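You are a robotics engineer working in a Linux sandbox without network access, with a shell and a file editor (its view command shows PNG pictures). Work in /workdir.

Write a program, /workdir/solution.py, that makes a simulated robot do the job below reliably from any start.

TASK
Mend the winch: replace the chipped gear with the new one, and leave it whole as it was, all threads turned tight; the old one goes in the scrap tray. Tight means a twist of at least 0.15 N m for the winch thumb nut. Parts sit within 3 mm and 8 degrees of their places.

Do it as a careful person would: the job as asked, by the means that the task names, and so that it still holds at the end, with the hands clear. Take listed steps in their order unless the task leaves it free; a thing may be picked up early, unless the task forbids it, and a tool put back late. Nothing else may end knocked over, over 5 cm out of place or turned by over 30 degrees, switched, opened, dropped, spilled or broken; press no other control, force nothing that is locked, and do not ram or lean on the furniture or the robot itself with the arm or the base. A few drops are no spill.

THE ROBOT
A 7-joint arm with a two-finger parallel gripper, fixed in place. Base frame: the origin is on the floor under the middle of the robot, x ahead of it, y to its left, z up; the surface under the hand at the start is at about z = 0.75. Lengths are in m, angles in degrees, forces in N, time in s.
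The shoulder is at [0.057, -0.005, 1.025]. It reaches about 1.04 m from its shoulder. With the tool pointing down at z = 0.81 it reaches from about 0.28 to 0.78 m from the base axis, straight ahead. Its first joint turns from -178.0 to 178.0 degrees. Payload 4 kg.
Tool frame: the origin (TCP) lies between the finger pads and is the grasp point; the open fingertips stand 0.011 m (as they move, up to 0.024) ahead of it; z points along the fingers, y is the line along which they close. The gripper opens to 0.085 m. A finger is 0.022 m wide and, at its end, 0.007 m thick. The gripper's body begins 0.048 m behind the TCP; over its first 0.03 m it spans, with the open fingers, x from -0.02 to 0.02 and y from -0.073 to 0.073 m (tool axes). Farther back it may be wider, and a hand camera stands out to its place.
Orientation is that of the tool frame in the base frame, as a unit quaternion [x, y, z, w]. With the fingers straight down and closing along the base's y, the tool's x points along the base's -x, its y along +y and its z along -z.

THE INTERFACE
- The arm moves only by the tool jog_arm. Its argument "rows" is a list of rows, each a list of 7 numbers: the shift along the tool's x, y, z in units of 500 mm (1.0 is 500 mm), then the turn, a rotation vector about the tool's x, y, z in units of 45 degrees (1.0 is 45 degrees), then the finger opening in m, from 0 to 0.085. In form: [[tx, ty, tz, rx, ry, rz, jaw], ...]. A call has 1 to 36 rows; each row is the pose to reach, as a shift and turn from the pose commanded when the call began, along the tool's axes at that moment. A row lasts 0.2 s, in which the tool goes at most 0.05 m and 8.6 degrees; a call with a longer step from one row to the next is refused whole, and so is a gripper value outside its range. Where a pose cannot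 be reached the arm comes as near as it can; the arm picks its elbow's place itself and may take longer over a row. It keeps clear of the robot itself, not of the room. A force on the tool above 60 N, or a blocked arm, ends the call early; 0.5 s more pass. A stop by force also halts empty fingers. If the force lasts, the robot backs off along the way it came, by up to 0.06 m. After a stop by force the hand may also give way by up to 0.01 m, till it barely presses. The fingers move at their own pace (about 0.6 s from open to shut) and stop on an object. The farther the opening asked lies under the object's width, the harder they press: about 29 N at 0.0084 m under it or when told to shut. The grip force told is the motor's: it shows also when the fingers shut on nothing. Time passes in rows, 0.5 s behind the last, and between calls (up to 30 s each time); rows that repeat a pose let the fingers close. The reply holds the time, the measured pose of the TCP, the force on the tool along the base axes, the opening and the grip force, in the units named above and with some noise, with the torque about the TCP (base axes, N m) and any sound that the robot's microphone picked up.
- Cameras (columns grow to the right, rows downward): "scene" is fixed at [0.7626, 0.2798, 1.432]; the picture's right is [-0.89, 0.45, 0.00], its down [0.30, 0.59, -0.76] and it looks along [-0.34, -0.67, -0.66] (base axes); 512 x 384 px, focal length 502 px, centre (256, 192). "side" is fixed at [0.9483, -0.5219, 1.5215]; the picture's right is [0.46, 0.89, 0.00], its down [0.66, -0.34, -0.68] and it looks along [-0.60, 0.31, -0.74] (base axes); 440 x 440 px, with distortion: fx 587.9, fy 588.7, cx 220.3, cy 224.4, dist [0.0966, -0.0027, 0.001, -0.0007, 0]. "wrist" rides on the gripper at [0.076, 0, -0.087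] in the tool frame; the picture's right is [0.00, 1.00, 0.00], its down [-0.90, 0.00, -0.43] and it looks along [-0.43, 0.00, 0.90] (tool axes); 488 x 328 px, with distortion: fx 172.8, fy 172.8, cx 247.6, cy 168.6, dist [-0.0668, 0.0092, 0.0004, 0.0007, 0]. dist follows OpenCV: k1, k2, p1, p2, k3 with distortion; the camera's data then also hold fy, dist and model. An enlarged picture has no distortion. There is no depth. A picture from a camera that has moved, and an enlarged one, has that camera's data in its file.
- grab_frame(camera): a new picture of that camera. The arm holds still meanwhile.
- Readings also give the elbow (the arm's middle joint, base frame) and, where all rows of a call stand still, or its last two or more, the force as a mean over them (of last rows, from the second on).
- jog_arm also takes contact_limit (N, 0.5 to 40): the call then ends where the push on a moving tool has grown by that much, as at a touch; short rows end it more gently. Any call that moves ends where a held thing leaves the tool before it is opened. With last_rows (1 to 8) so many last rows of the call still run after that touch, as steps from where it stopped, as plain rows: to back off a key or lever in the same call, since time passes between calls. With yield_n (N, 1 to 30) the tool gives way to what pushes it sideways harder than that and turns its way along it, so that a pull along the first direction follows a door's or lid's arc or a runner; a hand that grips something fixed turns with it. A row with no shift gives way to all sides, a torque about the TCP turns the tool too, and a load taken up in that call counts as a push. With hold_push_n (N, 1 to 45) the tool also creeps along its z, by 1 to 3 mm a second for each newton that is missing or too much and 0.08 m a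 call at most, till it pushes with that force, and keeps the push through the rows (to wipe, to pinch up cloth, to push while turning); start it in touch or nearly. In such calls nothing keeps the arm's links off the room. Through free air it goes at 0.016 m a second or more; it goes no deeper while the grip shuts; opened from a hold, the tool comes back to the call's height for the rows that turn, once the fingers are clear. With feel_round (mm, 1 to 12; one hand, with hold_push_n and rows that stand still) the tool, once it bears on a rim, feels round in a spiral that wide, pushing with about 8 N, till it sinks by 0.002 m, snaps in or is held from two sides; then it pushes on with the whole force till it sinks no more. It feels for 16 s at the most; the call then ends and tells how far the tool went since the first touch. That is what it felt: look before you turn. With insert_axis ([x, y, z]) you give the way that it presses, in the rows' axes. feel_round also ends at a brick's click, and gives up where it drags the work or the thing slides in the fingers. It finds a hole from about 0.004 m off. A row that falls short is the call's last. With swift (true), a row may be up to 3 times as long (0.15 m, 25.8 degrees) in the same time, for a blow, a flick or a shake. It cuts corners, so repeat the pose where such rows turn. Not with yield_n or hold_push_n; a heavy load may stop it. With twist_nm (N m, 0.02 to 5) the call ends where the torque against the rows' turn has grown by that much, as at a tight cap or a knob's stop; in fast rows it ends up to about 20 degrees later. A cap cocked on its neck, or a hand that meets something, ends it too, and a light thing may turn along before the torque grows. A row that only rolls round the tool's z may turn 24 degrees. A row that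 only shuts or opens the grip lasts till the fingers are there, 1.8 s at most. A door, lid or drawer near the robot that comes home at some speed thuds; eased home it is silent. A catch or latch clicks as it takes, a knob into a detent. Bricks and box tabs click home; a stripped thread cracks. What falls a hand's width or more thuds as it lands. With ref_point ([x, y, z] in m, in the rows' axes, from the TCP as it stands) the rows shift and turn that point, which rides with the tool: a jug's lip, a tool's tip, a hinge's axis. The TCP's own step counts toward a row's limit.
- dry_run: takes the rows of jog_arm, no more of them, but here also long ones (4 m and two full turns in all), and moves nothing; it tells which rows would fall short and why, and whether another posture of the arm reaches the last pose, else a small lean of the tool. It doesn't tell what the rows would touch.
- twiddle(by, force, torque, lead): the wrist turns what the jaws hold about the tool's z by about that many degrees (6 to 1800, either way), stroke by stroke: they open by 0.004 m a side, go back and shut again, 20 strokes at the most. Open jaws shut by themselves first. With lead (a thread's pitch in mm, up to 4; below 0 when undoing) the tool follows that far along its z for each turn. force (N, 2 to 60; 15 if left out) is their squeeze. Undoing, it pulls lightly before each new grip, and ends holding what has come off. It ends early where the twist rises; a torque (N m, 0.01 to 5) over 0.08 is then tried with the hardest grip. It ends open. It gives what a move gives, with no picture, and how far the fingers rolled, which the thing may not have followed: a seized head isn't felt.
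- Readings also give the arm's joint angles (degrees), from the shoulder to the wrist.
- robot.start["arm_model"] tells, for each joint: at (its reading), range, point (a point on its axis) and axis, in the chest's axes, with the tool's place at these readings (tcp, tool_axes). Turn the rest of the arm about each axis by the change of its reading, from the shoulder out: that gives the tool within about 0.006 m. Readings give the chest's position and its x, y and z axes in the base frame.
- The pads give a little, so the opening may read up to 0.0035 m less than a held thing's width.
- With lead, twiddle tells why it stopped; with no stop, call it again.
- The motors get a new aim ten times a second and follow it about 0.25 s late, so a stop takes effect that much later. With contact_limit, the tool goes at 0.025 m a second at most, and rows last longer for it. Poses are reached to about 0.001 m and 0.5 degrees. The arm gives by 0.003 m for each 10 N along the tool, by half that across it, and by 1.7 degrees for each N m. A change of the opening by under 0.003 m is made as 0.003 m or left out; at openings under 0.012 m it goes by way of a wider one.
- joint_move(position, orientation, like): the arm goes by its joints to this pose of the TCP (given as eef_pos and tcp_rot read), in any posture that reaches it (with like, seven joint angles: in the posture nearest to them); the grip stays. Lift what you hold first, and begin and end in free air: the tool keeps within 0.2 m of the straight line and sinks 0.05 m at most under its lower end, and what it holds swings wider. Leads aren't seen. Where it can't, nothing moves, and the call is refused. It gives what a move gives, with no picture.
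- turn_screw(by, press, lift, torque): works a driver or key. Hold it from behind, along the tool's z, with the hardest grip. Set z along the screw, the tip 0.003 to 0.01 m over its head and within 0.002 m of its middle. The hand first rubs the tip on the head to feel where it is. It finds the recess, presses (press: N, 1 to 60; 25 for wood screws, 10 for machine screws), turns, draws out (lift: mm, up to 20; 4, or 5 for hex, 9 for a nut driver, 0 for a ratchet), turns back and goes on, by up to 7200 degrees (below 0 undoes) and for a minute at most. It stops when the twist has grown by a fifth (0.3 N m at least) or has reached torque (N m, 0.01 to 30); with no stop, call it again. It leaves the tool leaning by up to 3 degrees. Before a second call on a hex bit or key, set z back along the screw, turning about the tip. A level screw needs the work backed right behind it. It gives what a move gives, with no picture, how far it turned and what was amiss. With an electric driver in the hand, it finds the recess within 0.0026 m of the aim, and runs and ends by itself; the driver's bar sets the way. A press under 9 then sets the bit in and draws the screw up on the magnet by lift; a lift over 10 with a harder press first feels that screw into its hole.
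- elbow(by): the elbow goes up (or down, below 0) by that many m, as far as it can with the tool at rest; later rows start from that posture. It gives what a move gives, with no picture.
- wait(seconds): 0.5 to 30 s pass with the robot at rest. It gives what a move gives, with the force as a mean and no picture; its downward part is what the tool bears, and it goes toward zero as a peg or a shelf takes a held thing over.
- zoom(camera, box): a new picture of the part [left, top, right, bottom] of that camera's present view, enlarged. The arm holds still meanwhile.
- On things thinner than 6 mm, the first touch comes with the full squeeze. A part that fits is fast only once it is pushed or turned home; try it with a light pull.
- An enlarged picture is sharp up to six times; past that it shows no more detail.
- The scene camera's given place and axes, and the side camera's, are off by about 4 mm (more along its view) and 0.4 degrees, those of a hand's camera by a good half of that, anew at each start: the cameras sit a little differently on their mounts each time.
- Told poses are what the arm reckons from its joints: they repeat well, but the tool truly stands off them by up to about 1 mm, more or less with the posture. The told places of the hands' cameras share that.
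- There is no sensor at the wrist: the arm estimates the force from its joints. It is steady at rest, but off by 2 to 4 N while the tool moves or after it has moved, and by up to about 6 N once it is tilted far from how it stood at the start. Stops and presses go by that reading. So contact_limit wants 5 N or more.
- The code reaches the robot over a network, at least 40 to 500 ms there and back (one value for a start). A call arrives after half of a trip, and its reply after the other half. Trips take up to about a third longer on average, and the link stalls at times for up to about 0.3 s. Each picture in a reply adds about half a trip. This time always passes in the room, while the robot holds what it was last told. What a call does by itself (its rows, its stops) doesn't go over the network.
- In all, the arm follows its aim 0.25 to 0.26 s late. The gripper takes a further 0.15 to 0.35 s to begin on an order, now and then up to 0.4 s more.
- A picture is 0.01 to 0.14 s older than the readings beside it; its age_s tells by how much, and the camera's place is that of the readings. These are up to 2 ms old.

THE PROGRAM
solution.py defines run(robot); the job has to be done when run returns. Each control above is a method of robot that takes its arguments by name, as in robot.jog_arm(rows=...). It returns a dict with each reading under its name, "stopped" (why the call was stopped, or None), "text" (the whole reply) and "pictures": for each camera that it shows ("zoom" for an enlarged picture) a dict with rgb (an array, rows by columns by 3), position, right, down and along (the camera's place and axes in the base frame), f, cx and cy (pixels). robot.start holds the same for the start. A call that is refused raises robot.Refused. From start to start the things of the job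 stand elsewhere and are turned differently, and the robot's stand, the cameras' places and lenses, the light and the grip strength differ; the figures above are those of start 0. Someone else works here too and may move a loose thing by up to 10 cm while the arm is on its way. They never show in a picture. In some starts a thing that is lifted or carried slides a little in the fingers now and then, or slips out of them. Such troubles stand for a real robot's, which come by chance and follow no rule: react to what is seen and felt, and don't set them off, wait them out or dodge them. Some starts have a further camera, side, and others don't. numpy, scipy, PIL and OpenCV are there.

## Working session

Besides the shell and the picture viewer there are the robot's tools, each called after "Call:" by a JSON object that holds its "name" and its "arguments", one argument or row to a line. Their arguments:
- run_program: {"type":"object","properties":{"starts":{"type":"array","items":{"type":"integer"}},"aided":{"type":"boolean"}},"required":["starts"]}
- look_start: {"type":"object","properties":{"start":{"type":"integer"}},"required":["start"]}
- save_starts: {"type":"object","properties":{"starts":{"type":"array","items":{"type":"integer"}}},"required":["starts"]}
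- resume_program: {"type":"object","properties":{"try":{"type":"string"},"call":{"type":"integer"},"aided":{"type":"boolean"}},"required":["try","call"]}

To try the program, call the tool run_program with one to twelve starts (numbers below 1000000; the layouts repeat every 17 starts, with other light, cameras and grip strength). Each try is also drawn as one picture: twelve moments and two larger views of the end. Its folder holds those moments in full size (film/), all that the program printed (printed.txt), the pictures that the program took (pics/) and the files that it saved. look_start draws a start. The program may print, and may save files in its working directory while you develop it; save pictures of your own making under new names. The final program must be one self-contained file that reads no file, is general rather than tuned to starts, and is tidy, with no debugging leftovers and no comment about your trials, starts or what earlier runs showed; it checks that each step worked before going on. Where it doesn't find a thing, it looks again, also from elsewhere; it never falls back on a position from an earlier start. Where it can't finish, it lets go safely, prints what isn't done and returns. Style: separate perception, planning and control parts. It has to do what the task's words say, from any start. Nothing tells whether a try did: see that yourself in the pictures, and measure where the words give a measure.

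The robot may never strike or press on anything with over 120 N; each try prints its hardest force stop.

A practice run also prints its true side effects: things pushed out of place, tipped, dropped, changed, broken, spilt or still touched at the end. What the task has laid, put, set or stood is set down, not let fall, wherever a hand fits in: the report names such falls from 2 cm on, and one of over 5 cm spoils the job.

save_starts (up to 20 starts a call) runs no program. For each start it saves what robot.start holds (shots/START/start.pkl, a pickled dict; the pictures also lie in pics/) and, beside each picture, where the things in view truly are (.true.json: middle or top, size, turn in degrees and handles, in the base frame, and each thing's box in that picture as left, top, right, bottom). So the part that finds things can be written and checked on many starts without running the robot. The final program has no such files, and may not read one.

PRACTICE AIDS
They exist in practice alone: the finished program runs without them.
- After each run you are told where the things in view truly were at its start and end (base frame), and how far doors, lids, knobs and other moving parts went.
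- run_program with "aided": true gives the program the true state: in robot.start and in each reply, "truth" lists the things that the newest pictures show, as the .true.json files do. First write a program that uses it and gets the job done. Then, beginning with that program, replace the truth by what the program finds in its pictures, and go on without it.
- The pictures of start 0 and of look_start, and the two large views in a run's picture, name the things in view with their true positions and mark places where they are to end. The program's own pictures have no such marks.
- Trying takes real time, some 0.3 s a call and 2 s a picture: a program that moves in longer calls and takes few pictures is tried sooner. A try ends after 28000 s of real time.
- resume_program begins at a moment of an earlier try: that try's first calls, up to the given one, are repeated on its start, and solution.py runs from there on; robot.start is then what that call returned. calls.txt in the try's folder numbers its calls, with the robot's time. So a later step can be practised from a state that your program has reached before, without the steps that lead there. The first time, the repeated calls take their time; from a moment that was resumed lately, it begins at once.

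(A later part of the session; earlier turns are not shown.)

```bash
cd /workdir; cat dev/src/c_perception.py
```

```text
# ===================================================================================== perception

# Colour: (hue, how far off the hue may be, least saturation)
HUES = {"red": (357, 13, 0.33), "orange": (21, 9, 0.42), "yellow": (50, 12, 0.48),
        "green": (128, 32, 0.24), "blue": (219, 13, 0.33)}
LABELS = {colour: number for number, colour in enumerate([None, *HUES, "white"])}

# How far a fit may stray from its guess, as (x, y, z, turns about x, y, z).
STANDING = np.array([3, 3, 0.02, 0.01, 0.01, 3])
ON_A_PIN = np.array([0.3, 0.3, 3, 0.01, 0.01, 3])
IN_THE_HAND = np.array([3, 0.5, 3, 0.3, 4, 3])
NEARLY_KNOWN = np.array([1.5, 1.5, 0.3, 0.01, 0.01, 0.5])
LEVEL = np.array([5, 5, 5, 0.05, 0.05, 3])
CAMERA_MOUNT = np.array([2, 2, 2, 0.25, 0.25, 0.25])


def camera_pose(picture):
    axes = np.array([picture["right"], picture["down"], picture["along"]]).T
    return Pose(np.array(picture["position"]) * 1000, Rotation.from_matrix(axes).as_matrix())


def lens_matrix(picture):
    return np.array([[picture["f"], 0, picture["cx"] - 0.5],
                     [0, picture.get("fy", picture["f"]), picture["cy"] - 0.5], [0, 0, 1]])


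class View:
    """A picture with its camera. blockers are the (shape, pose) pairs that ride in front of it."""

    def __init__(self, picture, correction=Pose()):
        lens = lens_matrix(picture)
        self.rgb = np.ascontiguousarray(picture["rgb"], np.uint8)
        if picture.get("dist") is not None:
            self.rgb = cv2.undistort(self.rgb, lens, np.array(picture["dist"], float))
        self.focal, self.centre = lens.diagonal()[:2], lens[:2, 2]
        self.size = np.array(self.rgb.shape[1::-1])
        self.told = camera_pose(picture)
        self.pose = self.told * correction
        self.hand, self.blockers = None, []

    def from_hand(self):
        """The same view with the hand's frame as the outer frame."""
        view, back = copy.copy(self), self.hand.inv()
        view.pose, view.hand = back * self.pose, Pose()
        view.blockers = [(shape, back * pose) for shape, pose in self.blockers]
        return view

    def project(self, points):
        local = self.pose.inv()(points)
        return local[..., :2] / np.maximum(local[..., 2:], 1) * self.focal + self.centre

    def contains(self, pixels, margin=0):
        return ((pixels >= margin) & (pixels <= self.size - 1 - margin)).all(-1)

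    def ray(self, pixel):
        return self.pose.R @ np.r_[(pixel - self.centre) / self.focal, 1]

    def hit(self, pixel, height):
        """Where a pixel's ray meets a level plane."""
        ray = self.ray(pixel)
        return self.pose.p + ray * (height - self.pose.p[2]) / min(ray[2], -1e-3)

    def scale(self, point):
        """Pixels to the mm at a point."""
        return self.focal[0] / max(self.pose.inv()(point)[2], 1)

    @cached_property
    def smooth(self):
        return cv2.GaussianBlur(self.rgb.astype(np.float32), (0, 0), 0.8)

    @cached_property
    def labels(self):
        """The colour of each pixel. White is what is pale, and bluer than the bench around it."""
        hue, saturation, value = cv2.split(cv2.cvtColor(self.smooth / 255, cv2.COLOR_RGB2HSV))
        labels = np.zeros(hue.shape, np.uint8)
        reach = int(np.clip(40 * self.scale(self.hit(self.centre, BENCH_Z)), 9, 151)) | 1
        blue = self.smooth[..., 2]
        around = cv2.morphologyEx(blue, cv2.MORPH_OPEN, np.ones((reach, reach), np.uint8))
        around = np.maximum(around, cv2.blur(around, (reach, reach)))
        labels[(saturation < 0.22) & (blue > 1.22 * around + 5)] = LABELS["white"]
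        for colour, (middle, spread, least) in HUES.items():
            labels[(np.abs(wrap(hue - middle)) < spread) & (saturation > least) & (value > 0.1)] = LABELS[colour]
        return labels

    def blobs(self, colour):
        """Patches of a colour, as (middle, area in pixels)."""
        mask = (self.labels == LABELS[colour]).astype(np.uint8)
        mask = cv2.morphologyEx(mask, cv2.MORPH_CLOSE, np.ones((3, 3), np.uint8))
        _, _, stats, middles = cv2.connectedComponentsWithStats(mask)
        return list(zip(middles[1:], stats[1:, cv2.CC_STAT_AREA]))

    def paint(self, canvas, corners, value, origin=0):
        hull = cv2.convexHull(np.clip(self.project(corners) - origin, -9e3, 9e3).astype(np.float32))
        cv2.fillConvexPoly(canvas, np.round(hull * 16).astype(np.int32), value, shift=4)

    def covered(self, solids, floor):
        """The pixels in which the hand or the solids may cover what lies at a height."""
        canvas = np.zeros(self.size[::-1], np.uint8)
        for shape, pose in [*self.blockers, *solids]:
            for corners in (pose(slab.corners) for slab in shape.slabs):
                if floor + 5 < corners[:, 2].max() and corners[:, 2].min() < self.pose.p[2] - 15:
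                    self.paint(canvas, corners, 1)
        return canvas > 0

    def overlap(self, shape, pose, covered):
        """How well the shape's colours match the picture (0 to 1), and the share of it in sight."""
        pixels = self.project(pose(shape.corners))
        margin = 0.15 * np.ptp(pixels, axis=0).min() + 2
        wanted = np.array([pixels.min(0) - margin, pixels.max(0) + margin])
        (left, top), (right, bottom) = window = np.clip(wanted, 0, self.size).astype(int)
        if right - left < 3 or bottom - top < 3:
            return 0.0, 0.0
        canvas = np.zeros((bottom - top, right - left), np.uint8)
        for slab in sorted(shape.slabs, key=lambda slab: pose(slab.corners)[:, 2].mean()):
            self.paint(canvas, pose(slab.corners), LABELS[slab.colour], window[0])
        seen = ~covered[top:bottom, left:right]
        expected, found = canvas[seen], self.labels[top:bottom, left:right][seen]
        matches = [np.sum((expected == label) & (found == label)) / max(np.sum((expected == label) | (found == label)), 1)
                   for label in {LABELS[slab.colour] for slab in shape.slabs if slab.colour}]
        in_frame = canvas.size / np.prod(wanted[1] - wanted[0])
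        return np.mean(matches), in_frame * np.count_nonzero(expected) / max(np.count_nonzero(canvas), 1)

    @cached_property
    def contrast(self):
        """The picture on a scale where a step tells the ratio of two colours."""
        levels = np.log(self.smooth + 20)
        return levels - 0.4 * levels.mean(2, keepdims=True)

    def visible_edges(self, shape, pose, solids):
        """The shape's edge points that are in sight, and the direction across each in the picture."""
        points, directions = pose(shape.edges[0]), shape.edges[1] @ pose.R.T
        shown = self.contains(self.project(points), 3)
        for solid, place in [(shape, pose), *self.blockers, *solids]:
            shown[shown] = ~solid.hides(place.inv()(points[shown]), place.inv()(self.pose.p))
        points = points[shown]
        along = self.project(points + 0.1 * directions[shown]) - self.project(points)
        along /= np.linalg.norm(along, axis=1, keepdims=True) + 1e-9
        return points, along[:, ::-1] * [1, -1]

    def slopes(self, blur):
        """Structure tensor (xx, xy, yy) of the picture, scaled to tell the height of a step."""
        image = cv2.GaussianBlur(self.contrast, (0, 0), blur)
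        down, right = (2.5 * blur * slope for slope in np.gradient(image, axis=(0, 1)))
        return np.stack([(right * right).sum(2), (right * down).sum(2), (down * down).sum(2)], -1)

    def nearest_edges(self, pixels, normals, reach):
        """How far along each normal the best edge lies, in pixels, and how clear it is (0 to 1)."""
        steps = span(reach + 1.5, 0.5)
        spots = (pixels[:, None] + steps[:, None] * normals[:, None]).astype(np.float32)
        profile = cv2.remap(self.contrast, spots[..., 0], spots[..., 1], cv2.INTER_CUBIC,
                            borderMode=cv2.BORDER_REPLICATE)
        slope = np.linalg.norm(profile[:, 2:] - profile[:, :-2], axis=2)
        before, here, after, steps = slope[:, :-2], slope[:, 1:-1], slope[:, 2:], steps[2:-2]
        merit = (here >= before) * (here > after) * np.minimum(here, 0.25) * np.exp(-(steps / reach) ** 2)
        best = np.arange(len(merit)), merit.argmax(1)
        bend = np.minimum(before[best] - 2 * here[best] + after[best], -1e-6)
        clarity = (merit[best] > 0) * np.clip((here[best] - 0.015) / 0.06, 0, 1)
        return (steps[best[1]] + 0.25 * (before[best] - after[best]) / bend) * (clarity > 0), clarity


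def best_by_edges(view, shape, poses, shifts, solids=()):
    """Of the poses, each tried at all the shifts, the one whose edges show best."""
    slopes = view.slopes(max(1.0, 0.45 * view.scale(poses[0].p)))
    best = (-1.0, poses[0])
    for pose in poses:
        points, normals = view.visible_edges(shape, pose, solids)
        if len(points) < 20:
            continue
        stride = 1 + len(points) // 400
        x, y = normals[::stride].T
        pixels = np.clip(np.round(view.project(points[::stride] + shifts[:, None])), 0, view.size - 1).astype(int)
        xx, xy, yy = np.moveaxis(slopes[pixels[..., 1], pixels[..., 0]], -1, 0)
        across = np.maximum(xx * x * x + 2 * xy * x * y + yy * y * y, 0)
        scores = np.clip(np.sqrt(across) - np.sqrt(np.maximum(xx + yy - across, 0)), 0, 0.25).mean(1)
        if scores.max() > best[0]:
            best = (scores.max(), pose.moved(shifts[scores.argmax()]))
    return best[1]


def fit_edges(views, shape, guess, slack, solids=(), mount_slack=np.full(6, 1e-4)):
    """Least-squares fit of a shape to the edges in the views. Gives its pose, the share of its
    edges that were found, and the correction of the camera's mount."""
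    change, prior = np.zeros(12), np.diag(1 / np.r_[slack, mount_slack] ** 2)
    pose, correction, views = guess, Pose(), [(copy.copy(view), view.pose) for view in views]
    for reach_mm in (1.2, 1.2, 0.8, 0.6, 0.5):
        normal, pull, found = prior.copy(), -prior @ change, [np.zeros(1)]
        for view, told in views:
            view.pose = told * correction
            points, normals = view.visible_edges(shape, pose, solids)
            if len(points) < 20:
                continue
            reach = max(reach_mm * view.scale(pose.p), 1.5)
            offsets, clarity = view.nearest_edges(view.project(points), normals, reach)
            local = view.pose.inv()(points)
            flat = normals * view.focal / local[:, 2:]
            rates = np.c_[flat, -(flat * local[:, :2]).sum(1) / local[:, 2]]
            outer = rates @ view.pose.R.T
            rows = np.c_[outer, np.radians(np.cross(points - pose.p, outer)), -rates, -np.radians(np.cross(local, rates))]
            weights = 0.5 * clarity / (1 + (offsets / (0.4 * reach)) ** 2)
            normal += rows.T @ (rows * weights[:, None])
            pull += rows.T @ (offsets * weights)
            found.append((clarity > 0.2) & (np.abs(offsets) < 0.6 * reach))
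        change += np.linalg.solve(normal, pull)
        pose, correction = guess.moved(change[:3], change[3:6]), Pose().moved(change[6:9], change[9:])
    return pose, np.concatenate(found).mean(), correction


def climb(score, pose, moves, scales):
    """Improves a pose by trying each move (shift and turn) both ways, in ever smaller steps."""
    best = score(pose)
    for scale in scales:
        for _ in range(6):
            before = best
            for move, sign in itertools.product(moves, (scale, -scale)):
                other = pose.moved(sign * move[:3], sign * move[3:])
                value = score(other)
                if value > best:
                    best, pose = value, other
            if best == before:
                break
    return best, pose


def colour_score(views, shape, solids, floor):
    """A function that tells how well a pose of the shape matches the colours in the views."""
    covered = [view.covered(solids, floor) for view in views]

    def score(pose):
        matches, shares = np.array([view.overlap(shape, pose, mask) for view, mask in zip(views, covered)]).T
        return matches @ shares / max(shares.sum(), 0.5)
    return score


def find_standing(views, shape, floor, solids=(), round_one=False):
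    """Where the shape may stand upright at a height, by its colours: (match, pose), best first."""
    score = colour_score(views, shape, solids, floor)
    moves = np.eye(6)[[0, 1] if round_one else [0, 1, 5]]
    footprint = cv2.contourArea(shape.slabs[0].outline.astype(np.float32))
    found, tried = [], []
    for view in views:
        for middle, area in view.blobs(shape.colour):
            place = Pose(view.hit(middle, floor + shape.height / 2)).at_height(floor)
            if (not 0.2 < area / view.scale(place.p) ** 2 / footprint < 4 or np.linalg.norm(place.p[:2]) > 1000
                    or any(np.linalg.norm(place.p - other) < 8 for other in tried)):
                continue
            tried.append(place.p)
            guess = max((place.moved(turn=UP * yaw) for yaw in range(0, 1 if round_one else 360, 10)), key=score)
            if score(guess) > 0.12:
                found.append(climb(score, guess, moves, (8, 4, 2, 1)))
    found.sort(key=lambda item: -item[0])
    return [item for number, item in enumerate(found)
            if all(np.linalg.norm(item[1].p - other.p) > 15 for _, other in found[:number])]


def find_whole_winch(view):
    """The best (match, pose) of the whole winch in a view, by way of its two nuts."""
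    score = colour_score([view], WHOLE_WINCH, (), BENCH_Z)
    nuts = [view.hit(middle, BENCH_Z + NUT_Z + 10) for middle, area in view.blobs(NUT.colour) if area > 12]
    guesses = [Pose.upright((one + other) / 2, bearing(one - other)).at_height(BENCH_Z)
               for one, other in itertools.permutations(nuts, 2)
               if abs(np.linalg.norm(one - other) - np.ptp(STUDS_X)) < 20]
    return climb(score, max(guesses, key=score), np.eye(6)[[0, 1, 5]], (4, 2, 1)) if guesses else (0.0, None)


def yaw_choices(shape, pose, unknown):
    """The turns of a part about its own axis that are worth trying."""
    if shape is BAR and unknown:
        turns = np.r_[span(4, 0.8), span(4, 0.8) + 180]
    elif shape in (BAR, FRAME, WHOLE_WINCH):
        turns = span(2.4 if unknown else 0.8, 0.8)
    else:
        turns = {GEAR: span(7.5, 2.5), DRUM: span(7, 2.3), MOTOR: span(18, 3)}.get(shape, [0])
    return [pose * Pose.upright((0, 0, 0), turn) for turn in turns]


def with_pinion_phase(view, shape, pose, solids):
    """A gear's wheel looks the same tooth after tooth; its pinion tells which tooth is which."""
    if shape is not GEAR:
        return pose
    turns = [pose * Pose.upright((0, 0, 0), turn) for turn in np.arange(-90, 90, 360 / WHEEL_TEETH)]
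    return best_by_edges(view, Shape([GEAR.slabs[1], GEAR.slabs[2]]), turns, np.zeros((1, 3)), solids)


def pinpoint(view, shape, guess, solids, slack=STANDING, reach=(7, 7, 0)):
    """The exact pose of an upright thing near a guess, and the share of its edges that show."""
    shifts = lattice(span(reach[0], 1), span(reach[1], 1), span(reach[2], 2))
    pose = best_by_edges(view, shape, yaw_choices(shape, guess, reach[0] > 2), shifts, solids)
    pose = with_pinion_phase(view, shape, fit_edges([view], shape, pose, slack, solids)[0], solids)
    return fit_edges([view], shape, pose, slack, solids)[:2]


def measure_grip(view, shape, guess):
    """How a part sits in the hand, and the share of its edges that show."""
    view, pivot = view.from_hand(), Pose(UP * -18)
    pitches = [pivot.moved(turn=(0, pitch, 0)) * pivot.inv() * guess for pitch in span(21, 3)]
    poses = [pose for pitched in pitches for pose in yaw_choices(shape, pitched, False)]
    pose = best_by_edges(view, shape, poses, lattice(span(7, 1), [0], np.arange(-10, 5, 2)))
    for _ in range(2):
        pose, share, _ = fit_edges([view], shape, pose, IN_THE_HAND)
    return pose, share


def bench_tones(view, points):
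    """Warmth, greenness and log brightness of the picture at the points; nan where they are hidden."""
    pixels = view.project(points)
    columns, rows = np.moveaxis(np.clip(np.round(pixels), 0, view.size - 1).astype(int), -1, 0)
    red, green, blue = np.moveaxis(view.smooth[rows, columns], -1, 0)
    total = red + green + blue + 1
    tones = np.stack([(red - blue) / total, (2 * green - red - blue) / total, np.log(total)], -1)
    tones[~view.contains(pixels, 2) | view.covered((), points[..., 2].min())[rows, columns]] = np.nan
    return tones


def bare_bench(views, points, sample):
    """Which of the points some view shows to be bare bench, as it looks at most sample points."""
    bare = np.zeros(points.shape[:-1], bool)
    for view in views:
        reference = bench_tones(view, sample)
        if np.isfinite(reference[:, 0]).sum() > 20:
            off = np.nan_to_num(bench_tones(view, points) - np.nanmedian(reference, axis=0), nan=9)
            bare |= ((off > [-0.03, -0.035, -0.8]) & (off < [0.07, 0.035, 0.4])).all(-1)
    return bare


class HandCamera:
    """Takes enlarged pictures from the hand and knows how the camera truly sits on it."""

    def __init__(self, robot, arm):
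        self.robot, self.arm = robot, arm
        self.frame = robot.start["pictures"]["wrist"]
        self.size = np.array(self.frame["rgb"].shape[1::-1], float)
        self.mount = arm.pose.inv() * camera_pose(self.frame)
        self.correction = Pose()

    def look(self, points=None, margin=10):
        """A view that just holds the points and a margin in mm; with none, all there is to see."""
        middle, size = self.size / 2, self.size
        if points is not None:
            local = (self.arm.pose * self.mount).inv()(points)
            local[:, 2] = np.maximum(local[:, 2], 0.6 * np.linalg.norm(local[:, :2], axis=1))
            pixels = cv2.projectPoints(local, np.zeros(3), np.zeros(3), lens_matrix(self.frame),
                                       np.array(self.frame.get("dist", np.zeros(5)), float))[0][:, 0]
            extent = np.ptp(pixels, axis=0) + 2 * margin * self.frame["f"] / local[:, 2].mean()
            size = self.size * np.clip((extent / self.size).max(), 1 / 6, 1)
            middle = np.clip((pixels.min(0) + pixels.max(0)) / 2, size / 2, self.size - size / 2)
        reply = self.robot.zoom(camera="wrist", box=np.r_[middle - size / 2, middle + size / 2].tolist())
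        view = View(reply["pictures"]["zoom"], self.correction)
        view.hand = view.told * self.mount.inv()
        view.blockers = [(hand_shape(round(self.arm.opening)), view.hand)]
        return view

    def calibrate(self, views, winch):
        """Finds the mount's error from views of the whole winch all round; gives the winch's pose."""
        apart = [pinpoint(view, WHOLE_WINCH, winch, (), LEVEL, (9, 9, 4))[0] for view in views]
        winch = Pose.upright(np.mean([pose.p for pose in apart], axis=0),
                             winch.yaw + np.mean([wrap(pose.yaw - winch.yaw) for pose in apart]))
        shifts = [(winch.p - pose.p) @ view.pose.R for pose, view in zip(apart, views)]
        self.correction = self.correction * Pose(np.mean(shifts, axis=0))
        for view in views:
            view.pose = view.told * self.correction
        winch, share, rest = fit_edges(views, WHOLE_WINCH, winch, LEVEL, mount_slack=CAMERA_MOUNT)
        self.correction = self.correction * rest
        return winch, share

    def raise_by(self, height):
        """Moves the camera along the hand, the one error that views from all round cannot show."""
        self.correction = self.correction.moved(self.mount.R.T @ UP * height)
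```

```bash
cd /workdir; cat dev/src/d_planning.py dev/src/z_footer.py
```

```text
# ======================================================================================= planning

CARRY_HEIGHT = 116.0  # whatever travels stays this far over the bench
CLUTTER_HEIGHT = 110.0  # taken for everything on the bench that is not known
REACH = (330.0, 735.0)  # from the robot's axis, with the hand pointing down
WRIST_RANGE = 150.0
JAW_CLEARANCE = 14.0


def wrist_angle(hand):
    """About what the last joint reads at a pose of the hand."""
    return wrap(hand.yaw - bearing(hand.p))


def within_reach(point, spare=0.0):
    distance = np.linalg.norm(point[:2])
    return np.r_[point[:2] * np.clip(distance, REACH[0] + spare, REACH[1] - spare) / distance, point[2]]


class Bench:
    """What is known to be where."""

    CELL, HALF = 2.0, 340.0

    def __init__(self):
        self.z = BENCH_Z
        self.winch, self.tray = Thing("winch", FRAME), Thing("scrap tray", TRAY)
        self.motor = Thing("motor pinion", MOTOR, (MOTOR_X, DECK_Z))
        self.nuts = [Thing("thumb nut", NUT, (x, NUT_Z), STUD_TIP_Z, 25.7, 27.3) for x in STUDS_X]
        self.bar = Thing("bridge bar", BAR, (0, BAR_Z), STUD_TIP_Z, 20.0, 26.0)
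        self.drum = Thing("drum gear", DRUM, (DRUM_X, DECK_Z), SHAFT_TIP_Z, 23.8, 44.0)
        self.old, self.new = (Thing(name, GEAR, (GEAR_X, DECK_Z), SHAFT_TIP_Z, 11.8, 44.5)
                              for name in ("chipped gear", "new gear"))
        self.loose = [self.tray, self.new, self.old, self.drum, self.bar, *self.nuts]
        self.held = None
        self.origin = self.clutter = None

    def seat(self, part):
        return self.winch.pose * part.seat

    def set_whole_winch(self, pose):
        self.winch.pose, self.z = pose, pose.p[2]
        for part in (self.motor, self.old, self.drum, self.bar, *self.nuts):
            part.pose, part.mounted = self.seat(part), True

    def solids(self, *but):
        return [(thing.shape, thing.pose) for thing in (self.winch, self.motor, *self.loose)
                if thing.pose is not None and thing is not self.held and thing not in but]

    def around_winch(self):
        """Points on the bench close around the winch."""
        return self.winch.pose(np.vstack([trace(rectangle(168 + gap, 72 + gap), 0, 8)[0] for gap in (60, 110, 160)]))

    def cells(self, points):
        count = int(2 * self.HALF / self.CELL)
        return np.clip(np.round((points[..., :2] - self.origin) / self.CELL), 0, count - 1).astype(int)

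    def heights(self, solids):
        """How high the solids stand over each cell of the bench."""
        heights = np.zeros((int(2 * self.HALF / self.CELL),) * 2, np.float32)
        slabs = [pose(slab.corners) for shape, pose in solids for slab in shape.slabs]
        for corners in sorted(slabs, key=lambda corners: corners[:, 2].max()):
            hull = cv2.convexHull(self.cells(corners)[:, ::-1].astype(np.int32))
            cv2.fillConvexPoly(heights, hull, float(corners[:, 2].max() - self.z))
        return heights

    def map_clutter(self, views):
        """Marks all that is neither bare bench nor a known thing, the bench's edge included."""
        self.origin = self.winch.pose.p[:2] - self.HALF
        known = ndimage.binary_dilation(self.heights(self.solids()) > 0, iterations=9)
        cells = np.moveaxis(np.indices(known.shape), 0, -1)
        points = np.dstack([self.origin + cells * self.CELL, np.full(known.shape, self.z)])
        free = known | bare_bench(views, points, self.around_winch())
        free = ndimage.binary_opening(~ndimage.binary_opening(~free, np.ones((2, 2))), iterations=4)
        regions = ndimage.label(free)[0]
        self.clutter = regions != regions[tuple(self.cells(self.winch.pose.p))]


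class Room:
    """Tells how much room there is, sideways, around points over the bench."""

    LEVEL = 6.0

    def __init__(self, bench, *but):
        self.bench = bench
        heights = np.maximum(bench.heights(bench.solids(*but)), bench.clutter * CLUTTER_HEIGHT)
        self.gaps = np.stack([ndimage.distance_transform_edt(heights <= level + 0.5) * bench.CELL
                              for level in np.arange(0, CLUTTER_HEIGHT, self.LEVEL)]
                             + [np.full(heights.shape, 99.0)])

    def gap(self, points):
        """The least gap over the last axis of the points."""
        cells = self.bench.cells(points)
        levels = np.clip((points[..., 2] - self.bench.z - 2) // self.LEVEL, 0, len(self.gaps) - 1).astype(int)
        return self.gaps[levels, cells[..., 0], cells[..., 1]].min(-1)


def hand_skin(part):
    skin = np.vstack([hand_shape(round(part.width + JAW_CLEARANCE)).skin, CAMERA_HOUSING.skin])
    return skin[skin[:, 2] < 100]


def work_yaw(winch):
    """The hand's yaw for work on the winch: along it, the way round that suits the wrist."""
    return min((winch.yaw, winch.yaw + 180), key=lambda yaw: abs(wrist_angle(Pose.upright(winch.p, yaw))))


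def plan_grasp(bench, part):
    """The hand's pose for taking an upright part."""
    place, winch = part.pose(UP * part.grip_z), bench.winch.pose
    if part.mounted:
        return Pose.upright(place, work_yaw(winch))
    room, skin = Room(bench, part), hand_skin(part)
    yaws = part.pose.yaw + np.array([0, 180]) if part.shape is BAR else work_yaw(winch) + np.arange(0, 360, 15)

    def merit(hand):
        at_seat = winch.yaw + hand.yaw - part.pose.yaw if part.shape is BAR else work_yaw(winch)
        strain = max(abs(wrist_angle(hand)), abs(wrist_angle(Pose.upright(winch.p, at_seat))))
        return (min(room.gap(hand(skin)), 20) - 0.02 * abs(wrap(hand.yaw - work_yaw(winch)))
                - 2 * max(strain - WRIST_RANGE, 0))
    return max((Pose.upright(place, yaw) for yaw in yaws), key=merit)


def plan_parking(bench, part, grip):
    """Where to stand a held part: clear of everything, near the winch, with room for the hand."""
    room, winch = Room(bench), bench.winch.pose
    spots = winch(lattice(span(260, 13), span(260, 13), [0]))
    distances = np.linalg.norm(spots[:, :2], axis=1)
    spots = spots[(distances > REACH[0]) & (distances < REACH[1]) & (room.gap(spots[:, None]) > 20)]
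    foot = part.shape.skin[::3] * [1, 1, 0]
    choices = []
    for turn in range(-180, 180, 30):
        standing = Pose.upright((0, 0, 0), work_yaw(winch) + turn + grip.yaw)
        hand = standing * grip.inv()
        gaps = np.minimum(room.gap(spots[:, None] + standing(foot)), 45)
        hand_gaps = np.minimum(room.gap(spots[:, None] + hand(hand_skin(part)[::3])), 25)
        strain = np.abs(wrap(hand.yaw - bearing(spots.T)))
        merits = (gaps + hand_gaps - 0.12 * np.linalg.norm(spots - winch.p, axis=1) - 0.02 * abs(turn)
                  - 1000 * ((np.minimum(gaps, hand_gaps) < 8) | (strain > WRIST_RANGE)))
        choices += [(merit, Pose(spot, standing.R)) for merit, spot in zip(merits, spots) if merit > -500]
    return max(choices, key=lambda choice: choice[0])[1] if choices else None


def meshing_turn(gear, first_tooth, teeth, driver):
    """The least turn of a gear that brings a gap to the facing tooth of the pinion that drives it."""
    toward = bearing(gear.p - driver.p)
    tooth = wrap(driver.yaw - toward, 360 / PINION_TEETH)
    wanted = toward + 180 - tooth * PINION_TEETH / teeth + 180 / teeth
    return wrap(wanted - gear.yaw - first_tooth, 360 / teeth)


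def plan_seating(bench, part, grip):
    """The pose that a held part is to have on the winch."""
    seat = bench.seat(part)
    if part.shape is BAR:
        return seat
    pose = Pose.upright(seat.p, work_yaw(bench.winch.pose) + grip.yaw)
    if part.shape is GEAR:
        return pose.moved(turn=UP * meshing_turn(pose, WHEEL_FIRST_TOOTH, WHEEL_TEETH, bench.motor.pose))
    if part.shape is DRUM:
        return pose.moved(turn=UP * meshing_turn(pose, 0, DRUM_TEETH, bench.new.pose))
    return pose


def views_all_round(centre, first_yaw):
    """Four poses of the hand, a quarter turn apart, from which the camera looks down at a point."""
    centre = within_reach(centre, 20)
    hands = [Pose.upright(centre, first_yaw + turn) * Pose([-20, 0, 0]) for turn in (0, 90, 180, 270)]
    spare = max(0, max(abs(wrist_angle(hand)) for hand in hands) - WRIST_RANGE)
    if spare:
        return views_all_round(centre, first_yaw + 10)
    return sorted(hands, key=wrist_angle)



# ---- development logging
import pickle as _pickle, traceback as _tb
class _Rec:
    def __init__(s, robot):
        s._r = robot; s.start = robot.start; s.Refused = robot.Refused; s._f = open('log.pkl', 'wb'); s._n = 0
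        _pickle.dump(('start', {}, robot.start), s._f)
    def __getattr__(s, name):
        def call(**kw):
            r = getattr(s._r, name)(**kw); s._n += 1
            _pickle.dump((name, kw, r), s._f); s._f.flush()
            if r.get('stopped') and 'contact_limit' not in kw or 'left' in (r.get('stopped') or '') or r.get('sound') or 'heard' in r['text']:
                print('   ! call', s._n, name, r.get('stopped'), r.get('sound'))
            return r
        return call
_run = run
def run(robot):
    np.set_printoptions(suppress=True, precision=2)
    try: _run(_Rec(robot))
    except Exception: print(_tb.format_exc())
```

```bash
cd /workdir; cat dev/src/e_control.py
```

```text
# ======================================================================================== control

class Trouble(Exception):
    """A step has not worked. It may be tried again after a fresh look."""


class Arm:
    """Moves the hand. Every move is reckoned from the measured pose."""

    FLIP = np.array([1.0, -1.0, -1.0])  # between the hand's axes and the tool's

    def __init__(self, robot):
        self.robot, self.reading = robot, robot.start
        self.jaw = min(self.opening, 85.0)
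        self.load_width = None

    @property
    def pose(self):
        axes = Rotation.from_quat(self.reading["tcp_rot"]).as_matrix() * self.FLIP
        return Pose(np.array(self.reading["eef_pos"]) * 1000, axes)

    @property
    def opening(self):
        return self.reading["opening"] * 1000

    @property
    def wrist(self):
        joint = self.reading["joint angles"][6]
        return joint + wrap(wrist_angle(self.pose) - joint)

    def _jog(self, steps, **options):
        """Runs (shift, turn) steps given in the hand's axes. True if nothing stopped them."""
        rows = [[*(self.FLIP * shift / 500).tolist(), *(self.FLIP * turn / 45).tolist(), self.jaw / 1000]
                for shift, turn in steps]
        self.reading = self.robot.jog_arm(rows=rows, **options)
        if self.load_width and self.opening < self.load_width - 4.5:
            self.load_width = None
            raise Trouble("the part has slipped out of the fingers")
        return not self.reading["stopped"]

    def _glide(self, target, step, **options):
        while True:
            start = self.pose
            shift, lean = target.p - start.p, target.lean - start.lean
            turn = wrap(bearing(target.p) - bearing(start.p)) + wrist_angle(target) - self.wrist
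            count = int(max(np.linalg.norm(shift) / step, (abs(turn) + np.linalg.norm(lean)) / 8)) + 1
            shares = np.arange(1, min(count, 36 if abs(turn) < 150 else 18) + 1) / count
            path = [start.inv() * Pose.upright(start.p + share * shift, start.yaw + share * turn)
                    * Pose().moved(turn=start.lean + share * lean) for share in shares]
            if not self._jog([(pose.p, turn_vector(pose.R)) for pose in path], **options):
                return False
            if len(shares) == count:
                return True

    def go(self, target, step=40.0):
        if not self._glide(target, step):
            raise Trouble(f"the arm was stopped: {self.reading['stopped']}")

    def settle(self, target):
        """Goes to a pose and takes out what is left of the error."""
        for _ in range(3):
            if np.linalg.norm(self.pose.p - target.p) < 0.25 and abs(wrap(self.pose.yaw - target.yaw)) < 0.2:
                return
            self.go(target, 15)
        if np.linalg.norm(self.pose.p - target.p) > 3:
            raise Trouble("the arm cannot reach the pose")

    def feel(self, target, step=2.0, limit=7.0, near=0.0):
        """Goes toward a pose until the hand meets something. A stop farther from it than near has
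        to repeat itself to count. Gives the distance that is left."""
        left = np.inf
        while not self._glide(target, step, contact_limit=limit):
            before, left = left, np.linalg.norm(self.pose.p - target.p)
            if left < near or before - left < 0.7:
                return left
        return 0.0

    def press(self, target, beyond=4.0):
        """Lowers the hand onto a pose. Gives how far above it, or below, the hand came to rest."""
        return self.feel(target.moved(-UP * beyond), near=beyond + 1.2) - beyond

    def set_jaw(self, opening):
        self.jaw, self.load_width = opening, None
        self._jog([(0 * UP, 0 * UP)])

    def roll(self, angle, jaw, step=23.0, **options):
        """Sets the fingers, then turns the hand about its own axis."""
        angles = np.linspace(0, angle, int(abs(angle) / step) + 2)
        self.jaw = jaw
        return self._jog([(0 * UP, UP * angle) for angle in angles], **options)

    def twist_tight(self, torque):
        """Turns a nut home with the wrist. True once it resists with the torque."""
        self.reading = self.robot.twiddle(by=240, force=30, torque=torque, lead=THREAD_PITCH)
        self.jaw = min(self.opening, 85.0)
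        return "rose to the torque" in (self.reading["stopped"] or "")


class Job:
    """The repair, step by step."""

    TRIES = 5
    STROKE = 2 * WRIST_RANGE
    TIGHT = 0.2  # N m, a third more than is asked for

    def __init__(self, robot):
        self.robot, self.arm, self.bench = robot, Arm(robot), Bench()
        self.camera = HandCamera(robot, self.arm)
        self.grip = None  # the held part's pose in the hand

    def steps(self):
        bench = self.bench
        return [("find the winch", self.find_winch), ("look over the bench", self.survey),
                *((f"take off the {part.name}", self.park, part) for part in (*bench.nuts, bench.bar, bench.drum)),
                ("put the chipped gear in the scrap tray", self.scrap),
                *((f"fit the {part.name}", self.fit, part) for part in (bench.new, bench.drum, bench.bar)),
                *((f"screw the {nut.name} on tight", self.screw_on, nut) for nut in bench.nuts)]

    def run(self):
        steps = self.steps()
        while steps and self.attempt(*steps[0]):
            steps.pop(0)
        self.withdraw()
        print("Not done: " + "; ".join(step[0] for step in steps) if steps else "The winch is mended.")

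    def attempt(self, name, action, *parts):
        for tries in range(self.TRIES):
            try:
                if tries:
                    self.recover()
                action(*parts)
                print(f"Done: {name}")
                return True
            except (Trouble, self.robot.Refused) as trouble:
                print(f"Trouble while trying to {name}: {trouble}")
        return False

    def recover(self):
        if self.bench.held and not self.arm.load_width:
            self.bench.held = None
        self.rise()
        if self.bench.clutter is not None:
            self.survey()

    def withdraw(self):
        """Sets down what is still held and takes the hand clear."""
        try:
            if self.bench.held and self.arm.load_width:
                self.rise()
                self.park(self.bench.held)
            self.arm.go(self.arm.pose.at_height(max(self.arm.pose.p[2], self.bench.z + 220)))
        except (Trouble, self.robot.Refused) as trouble:
            print(f"Trouble while taking the hand clear: {trouble}")

    # ------------------------------------------------------------------------------- getting about

    def travel_height(self, hand):
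        lowest = -fingertip_depth(0)
        if self.bench.held:
            lowest = min(lowest, (Pose(R=hand.R) * self.grip)(self.bench.held.shape.corners)[:, 2].min())
        return self.bench.z + CARRY_HEIGHT - lowest

    def rise(self):
        hand = self.arm.pose
        if hand.p[2] < self.travel_height(hand) - 2:
            self.arm.go(hand.at_height(self.travel_height(hand)), 25)

    def hover(self, hand):
        """Takes the hand to the travelling height over a pose."""
        self.rise()
        self.arm.go(hand.at_height(self.travel_height(hand)))

    # ------------------------------------------------------------------------------------- looking

    def look(self, points=None, margin=10):
        """A view from the hand, in which the held part counts as being in the way."""
        view = self.camera.look(points, margin)
        if self.bench.held:
            view.blockers.append((self.bench.held.shape, view.hand * self.grip))
        return view

    def sight_winch(self):
        """A rough pose of the winch, from the fixed cameras or from wherever the hand has to go."""
        def rounds():
            yield [View(picture) for picture in self.robot.start["pictures"].values()]
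            start = self.arm.pose
            for swing in (0, -40, -80, 40, 80):
                hand = Pose.upright((0, 0, 0), bearing(start.p) + swing) * Pose([500, 0, BENCH_Z + 330])
                self.arm.go(hand)
                yield [self.look(), View(self.robot.grab_frame(camera="scene")["pictures"]["scene"])]

        for views in rounds():
            match, pose = max(map(find_whole_winch, views), key=lambda item: item[0])
            if match > 0.3:
                self.arm.go(views_all_round(pose(UP * 210), pose.yaw)[0])
                match, pose = find_whole_winch(self.look())
                if match > 0.4:
                    return pose
        raise Trouble("the winch is nowhere to be seen")

    def find_winch(self):
        """Finds the winch, calibrates the hand camera on it and feels how high it stands."""
        winch, views = self.sight_winch(), []
        for hand in views_all_round(winch(UP * 175), winch.yaw):
            self.arm.go(hand)
            views.append(self.look(winch(WHOLE_WINCH.corners), 12))
        winch, share = self.camera.calibrate(views, winch)
        if share < 0.45:
            raise Trouble("the winch does not show clearly")
        touching = Pose.upright(winch(UP * (NUT_Z + fingertip_depth(0))), work_yaw(winch))
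        self.arm.jaw = 0
        self.arm.go(touching.moved(UP * 45))
        self.arm.settle(touching.moved(UP * 10))
        error = self.arm.press(touching, 10)
        if abs(error) > 9:
            raise Trouble("the fingers did not meet the bar where it was seen")
        self.camera.raise_by(error)
        self.bench.set_whole_winch(winch.moved(UP * error))

    def survey(self):
        """Looks for everything that is off the winch, and maps the free parts of the bench."""
        bench, views = self.bench, []
        sought = [thing for thing in bench.loose if not thing.mounted and thing is not bench.held]
        if not bench.held:
            self.arm.jaw = 85
        for offset in ([0, 0, 210], [170, 0, 260], [-170, 0, 260], [0, 120, 300], [0, -120, 300]):
            hands = views_all_round(bench.winch.pose(offset), bench.winch.pose.yaw)
            self.rise()
            for hand in hands if self.arm.wrist < 0 else hands[::-1]:
                self.arm.go(hand)
                views.append(self.look())
            missing = self.place_things(views[-4:], sought)
            if not missing:
                return bench.map_clutter(views)
            sought = missing
        raise Trouble("cannot see the " + " nor the ".join(thing.name for thing in sought))

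    def place_things(self, views, things):
        """Gives each of the things the nearest pose at which its like shows. Returns the rest."""
        bench, missing = self.bench, []
        for shape in dict.fromkeys(thing.shape for thing in things):
            alike = [thing for thing in things if thing.shape is shape]
            found = find_standing(views, shape, bench.z, bench.solids(*things), shape in (NUT, GEAR, DRUM))
            print('   found',alike[0].name,[(round(m,2),p.p.round(0),round(p.yaw)) for m,p in found[:4]])
            poses = [pose for match, pose in found[:len(alike)] if match > 0.55]
            while alike and poses:
                thing, pose = min(itertools.product(alike, poses), key=lambda pair: np.linalg.norm(
                    pair[1].p - (pair[0].pose or bench.winch.pose).p))
                thing.pose = pose
                alike.remove(thing)
                poses.remove(pose)
            missing += alike
        return missing

    def locate_winch(self):
        """Measures the winch anew, since the arm's own errors change with its posture."""
        bench = self.bench
        view = self.look(bench.winch.pose(FRAME.corners), 5)
        pose, share = pinpoint(view, FRAME, bench.winch.pose, bench.solids(bench.winch), NEARLY_KNOWN, (2, 2, 0))
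        print('   winch',pose.p.round(2),round(pose.yaw,2),round(share,2))
        if share < 0.4:
            raise Trouble("the winch does not show clearly")
        bench.winch.pose = pose

    def locate(self, part):
        """Measures a part from over it."""
        view = self.look(part.pose(part.shape.corners), 12)
        reach = (2, 2, 0) if part.mounted else (7, 7, 0)
        pose, share = pinpoint(view, part.shape, part.pose, self.bench.solids(part), STANDING, reach)
        print('   locate',part.name,pose.p.round(2),round(pose.yaw,2),round(share,2),round(colour_score([view],part.shape,self.bench.solids(part),pose.p[2])(pose),2))
        if share < 0.45:
            raise Trouble(f"the {part.name} is not where it was")
        part.pose = pose

    def check_grip(self):
        """Measures how the held part sits in the fingers now."""
        part = self.bench.held
        view = self.camera.look((self.arm.pose * self.grip)(part.shape.corners), 10)
        grip, share = measure_grip(view, part.shape, self.grip)
        print('   grip',part.name,self.grip.p.round(2),'->',grip.p.round(2),grip.lean.round(2),round(grip.yaw,2),round(share,2))
        if share < 0.45:
            raise Trouble(f"the {part.name} does not show clearly in the fingers")
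        self.grip = grip

    # ------------------------------------------------------------------------- taking and leaving

    def take(self, part):
        """Finds a part, takes it up, unscrewing it if need be, and lifts it clear."""
        bench, arm = self.bench, self.arm
        if bench.held is part:
            return
        arm.jaw = part.width + JAW_CLEARANCE
        self.hover(plan_grasp(bench, part))
        self.locate(part)
        hand = plan_grasp(bench, part)
        if abs(wrap(hand.yaw - arm.pose.yaw)) > 8:
            self.hover(hand)
        if arm.feel(hand.moved(UP * 3), 5, 9) > 1:
            raise Trouble(f"something is in the way of the fingers at the {part.name}")
        arm.settle(hand)
        if part.shape is NUT and part.mounted:
            self.unscrew(part, hand.p)
        else:
            arm.set_jaw(0)
        if abs(arm.opening - part.width) > 3.5:
            arm.set_jaw(part.width + JAW_CLEARANCE)
            raise Trouble(f"the fingers did not close on the {part.name}")
        grip = arm.pose.inv() * part.pose
        self.grip = Pose.upright(grip.p * [1, 0, 1], grip.yaw)
        bench.held, arm.load_width = part, part.width
        if part.mounted:
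            part.mounted = False
            if arm.feel(arm.pose.moved(UP * (bench.z + part.pin_z + 3 - part.pose.p[2])), 5, 16) > 2:
                part.mounted = True
                arm.press(hand)
                self.let_go()
                raise Trouble(f"the {part.name} sticks on the winch")
        self.rise()

    def let_go(self):
        part = self.bench.held
        part.pose, self.bench.held = self.arm.pose * self.grip, None
        self.arm.set_jaw(part.width + JAW_CLEARANCE)

    def stand(self, pose):
        """From over it, stands the held part at a pose and lets go."""
        self.check_grip()
        hand = pose * self.grip.inv()
        self.hover(hand)
        gap = self.arm.feel(hand.moved(UP * 8), 5, 9) or self.arm.press(hand, 6)
        print('   gap',gap)
        if not -5.9 < gap < 3:
            raise Trouble(f"the {self.bench.held.name} did not come to rest where it should")
        part = self.bench.held
        self.let_go()
        part.pose = Pose.upright(part.pose.at_height(pose.p[2]).p, part.pose.yaw)
        self.rise()

    def park(self, part):
        self.take(part)
        spot = plan_parking(self.bench, part, self.grip)
        if spot is None:
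            raise Trouble("there is no free place on the bench")
        self.hover(spot * self.grip.inv())
        self.stand(spot)

    def scrap(self):
        bench = self.bench
        self.take(bench.old)
        for _ in range(3):
            spot = Pose.upright(bench.tray.pose(UP * TRAY_FLOOR), self.arm.pose.yaw + self.grip.yaw)
            self.hover(spot * self.grip.inv())
            found = find_standing([self.look()], TRAY, bench.z, bench.solids(bench.tray))
            print('   tray',[(round(m,2),p.p.round(0),round(p.yaw)) for m,p in found[:4]])
            if not found or found[0][0] < 0.55:
                raise Trouble("the scrap tray is not where it was")
            moved, bench.tray.pose = np.linalg.norm(found[0][1].p - bench.tray.pose.p), found[0][1]
            if moved < 10:
                return self.stand(Pose(bench.tray.pose(UP * TRAY_FLOOR), spot.R))
        raise Trouble("the scrap tray does not stay put")

    # ------------------------------------------------------------------------- work on the winch

    def fit(self, part):
        """Puts a part over its pin and lowers it till it is seated or, a nut, meets the thread."""
        bench, arm = self.bench, self.arm
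        if part.shape is GEAR and bench.held is None:
            self.hover(Pose.upright(bench.seat(part).p, work_yaw(bench.winch.pose)))
            self.locate(bench.motor)
        self.take(part)
        rest = THREAD_TURNS * THREAD_PITCH if part.shape is NUT else 0
        clear = part.pin_z - part.seat.p[2] + 3
        for _ in range(3):
            self.hover(plan_seating(bench, part, self.grip) * self.grip.inv())
            self.locate_winch()
            self.check_grip()
            hand = plan_seating(bench, part, self.grip) * self.grip.inv()
            arm.go(hand.moved(UP * (clear + 8)), 15)
            arm.settle(hand.moved(UP * clear))
            gap = arm.press(hand.moved(UP * rest))
            print('   gap',gap)
            if part.shape in (GEAR, DRUM) and 2 < gap < 12:
                gap = self.ease_into_mesh(hand)
                print('   gap after easing',gap)
            if gap < 2:
                self.let_go()
                part.mounted = True
                part.pose = Pose.upright(bench.seat(part)(UP * rest), part.pose.yaw)
                if part.shape is not NUT:
                    self.rise()
                    self.locate(part)
                return
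            arm.feel(arm.pose.at_height(hand.p[2] + clear), 5, 16)
        raise Trouble(f"the {part.name} does not go on")

    def ease_into_mesh(self, hand):
        """Turns a gear that rests on the teeth of its mate, pushing lightly, till it drops in."""
        self.arm.roll(16, 0, 1.5, hold_push_n=4)
        return self.arm.press(Pose(hand.p, self.arm.pose.R))

    def stroke(self, centre, angle):
        """Grips a nut at one end of the wrist's range and turns it; the fingers stay shut."""
        arm, start = self.arm, -np.sign(angle) * WRIST_RANGE
        hand = Pose.upright(centre, bearing(centre) + start)
        arm.roll(start - arm.wrist, NUT.radius * 2 + JAW_CLEARANCE)
        arm.go(hand)
        if not arm.roll(angle, 0) or abs(arm.opening - 2 * NUT.radius) > 3.5:
            arm.set_jaw(NUT.radius * 2 + JAW_CLEARANCE)
            raise Trouble("the fingers could not turn the nut")

    def unscrew(self, nut, centre):
        """Turns a nut till a light pull shows it to be off the thread, and keeps hold of it."""
        arm, lead = self.arm, THREAD_PITCH * self.STROKE / 360
        left = THREAD_TURNS * THREAD_PITCH - (nut.pose.p[2] - self.bench.seat(nut).p[2])
        risen = 0.0
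        for _ in range(int(max(left, 0) / lead) + 5):
            self.stroke(centre + UP * risen, self.STROKE)
            risen = min(risen + lead, left)
            if risen == left:
                before = arm.pose
                arm.go(before.moved(UP * 3))
                print('   pull',arm.pose.p[2]-before.p[2],arm.reading['force'])
                if arm.pose.p[2] - before.p[2] > 1.7:
                    nut.pose = Pose(arm.pose.p - UP * nut.grip_z, nut.pose.R)
                    return
                arm.go(arm.pose.moved(-UP * 3))
        arm.set_jaw(nut.width + JAW_CLEARANCE)
        raise Trouble("the nut does not come off")

    def screw_on(self, nut):
        bench, arm = self.bench, self.arm
        if not nut.mounted:
            self.fit(nut)
        centre = bench.seat(nut)(UP * nut.grip_z)
        arm.go(Pose.upright(centre + UP * THREAD_TURNS * THREAD_PITCH, arm.pose.yaw))
        for left in np.arange(THREAD_TURNS * 360, 0, -self.STROKE):
            self.stroke(centre + UP * (left / 360 * THREAD_PITCH - 0.4), -min(self.STROKE, left + 60))
        arm.set_jaw(nut.width + JAW_CLEARANCE)
        arm.settle(Pose.upright(centre, bearing(centre) + 30))
        tight = arm.twist_tight(self.TIGHT)
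        print('   twiddle',arm.reading['text'].split('chest axes')[1][50:])
        nut.pose = bench.seat(nut)
        arm.set_jaw(nut.width + JAW_CLEARANCE)
        self.rise()
        if not tight:
            raise Trouble("the nut is not tight")


def run(robot):
    Job(robot).run()
```

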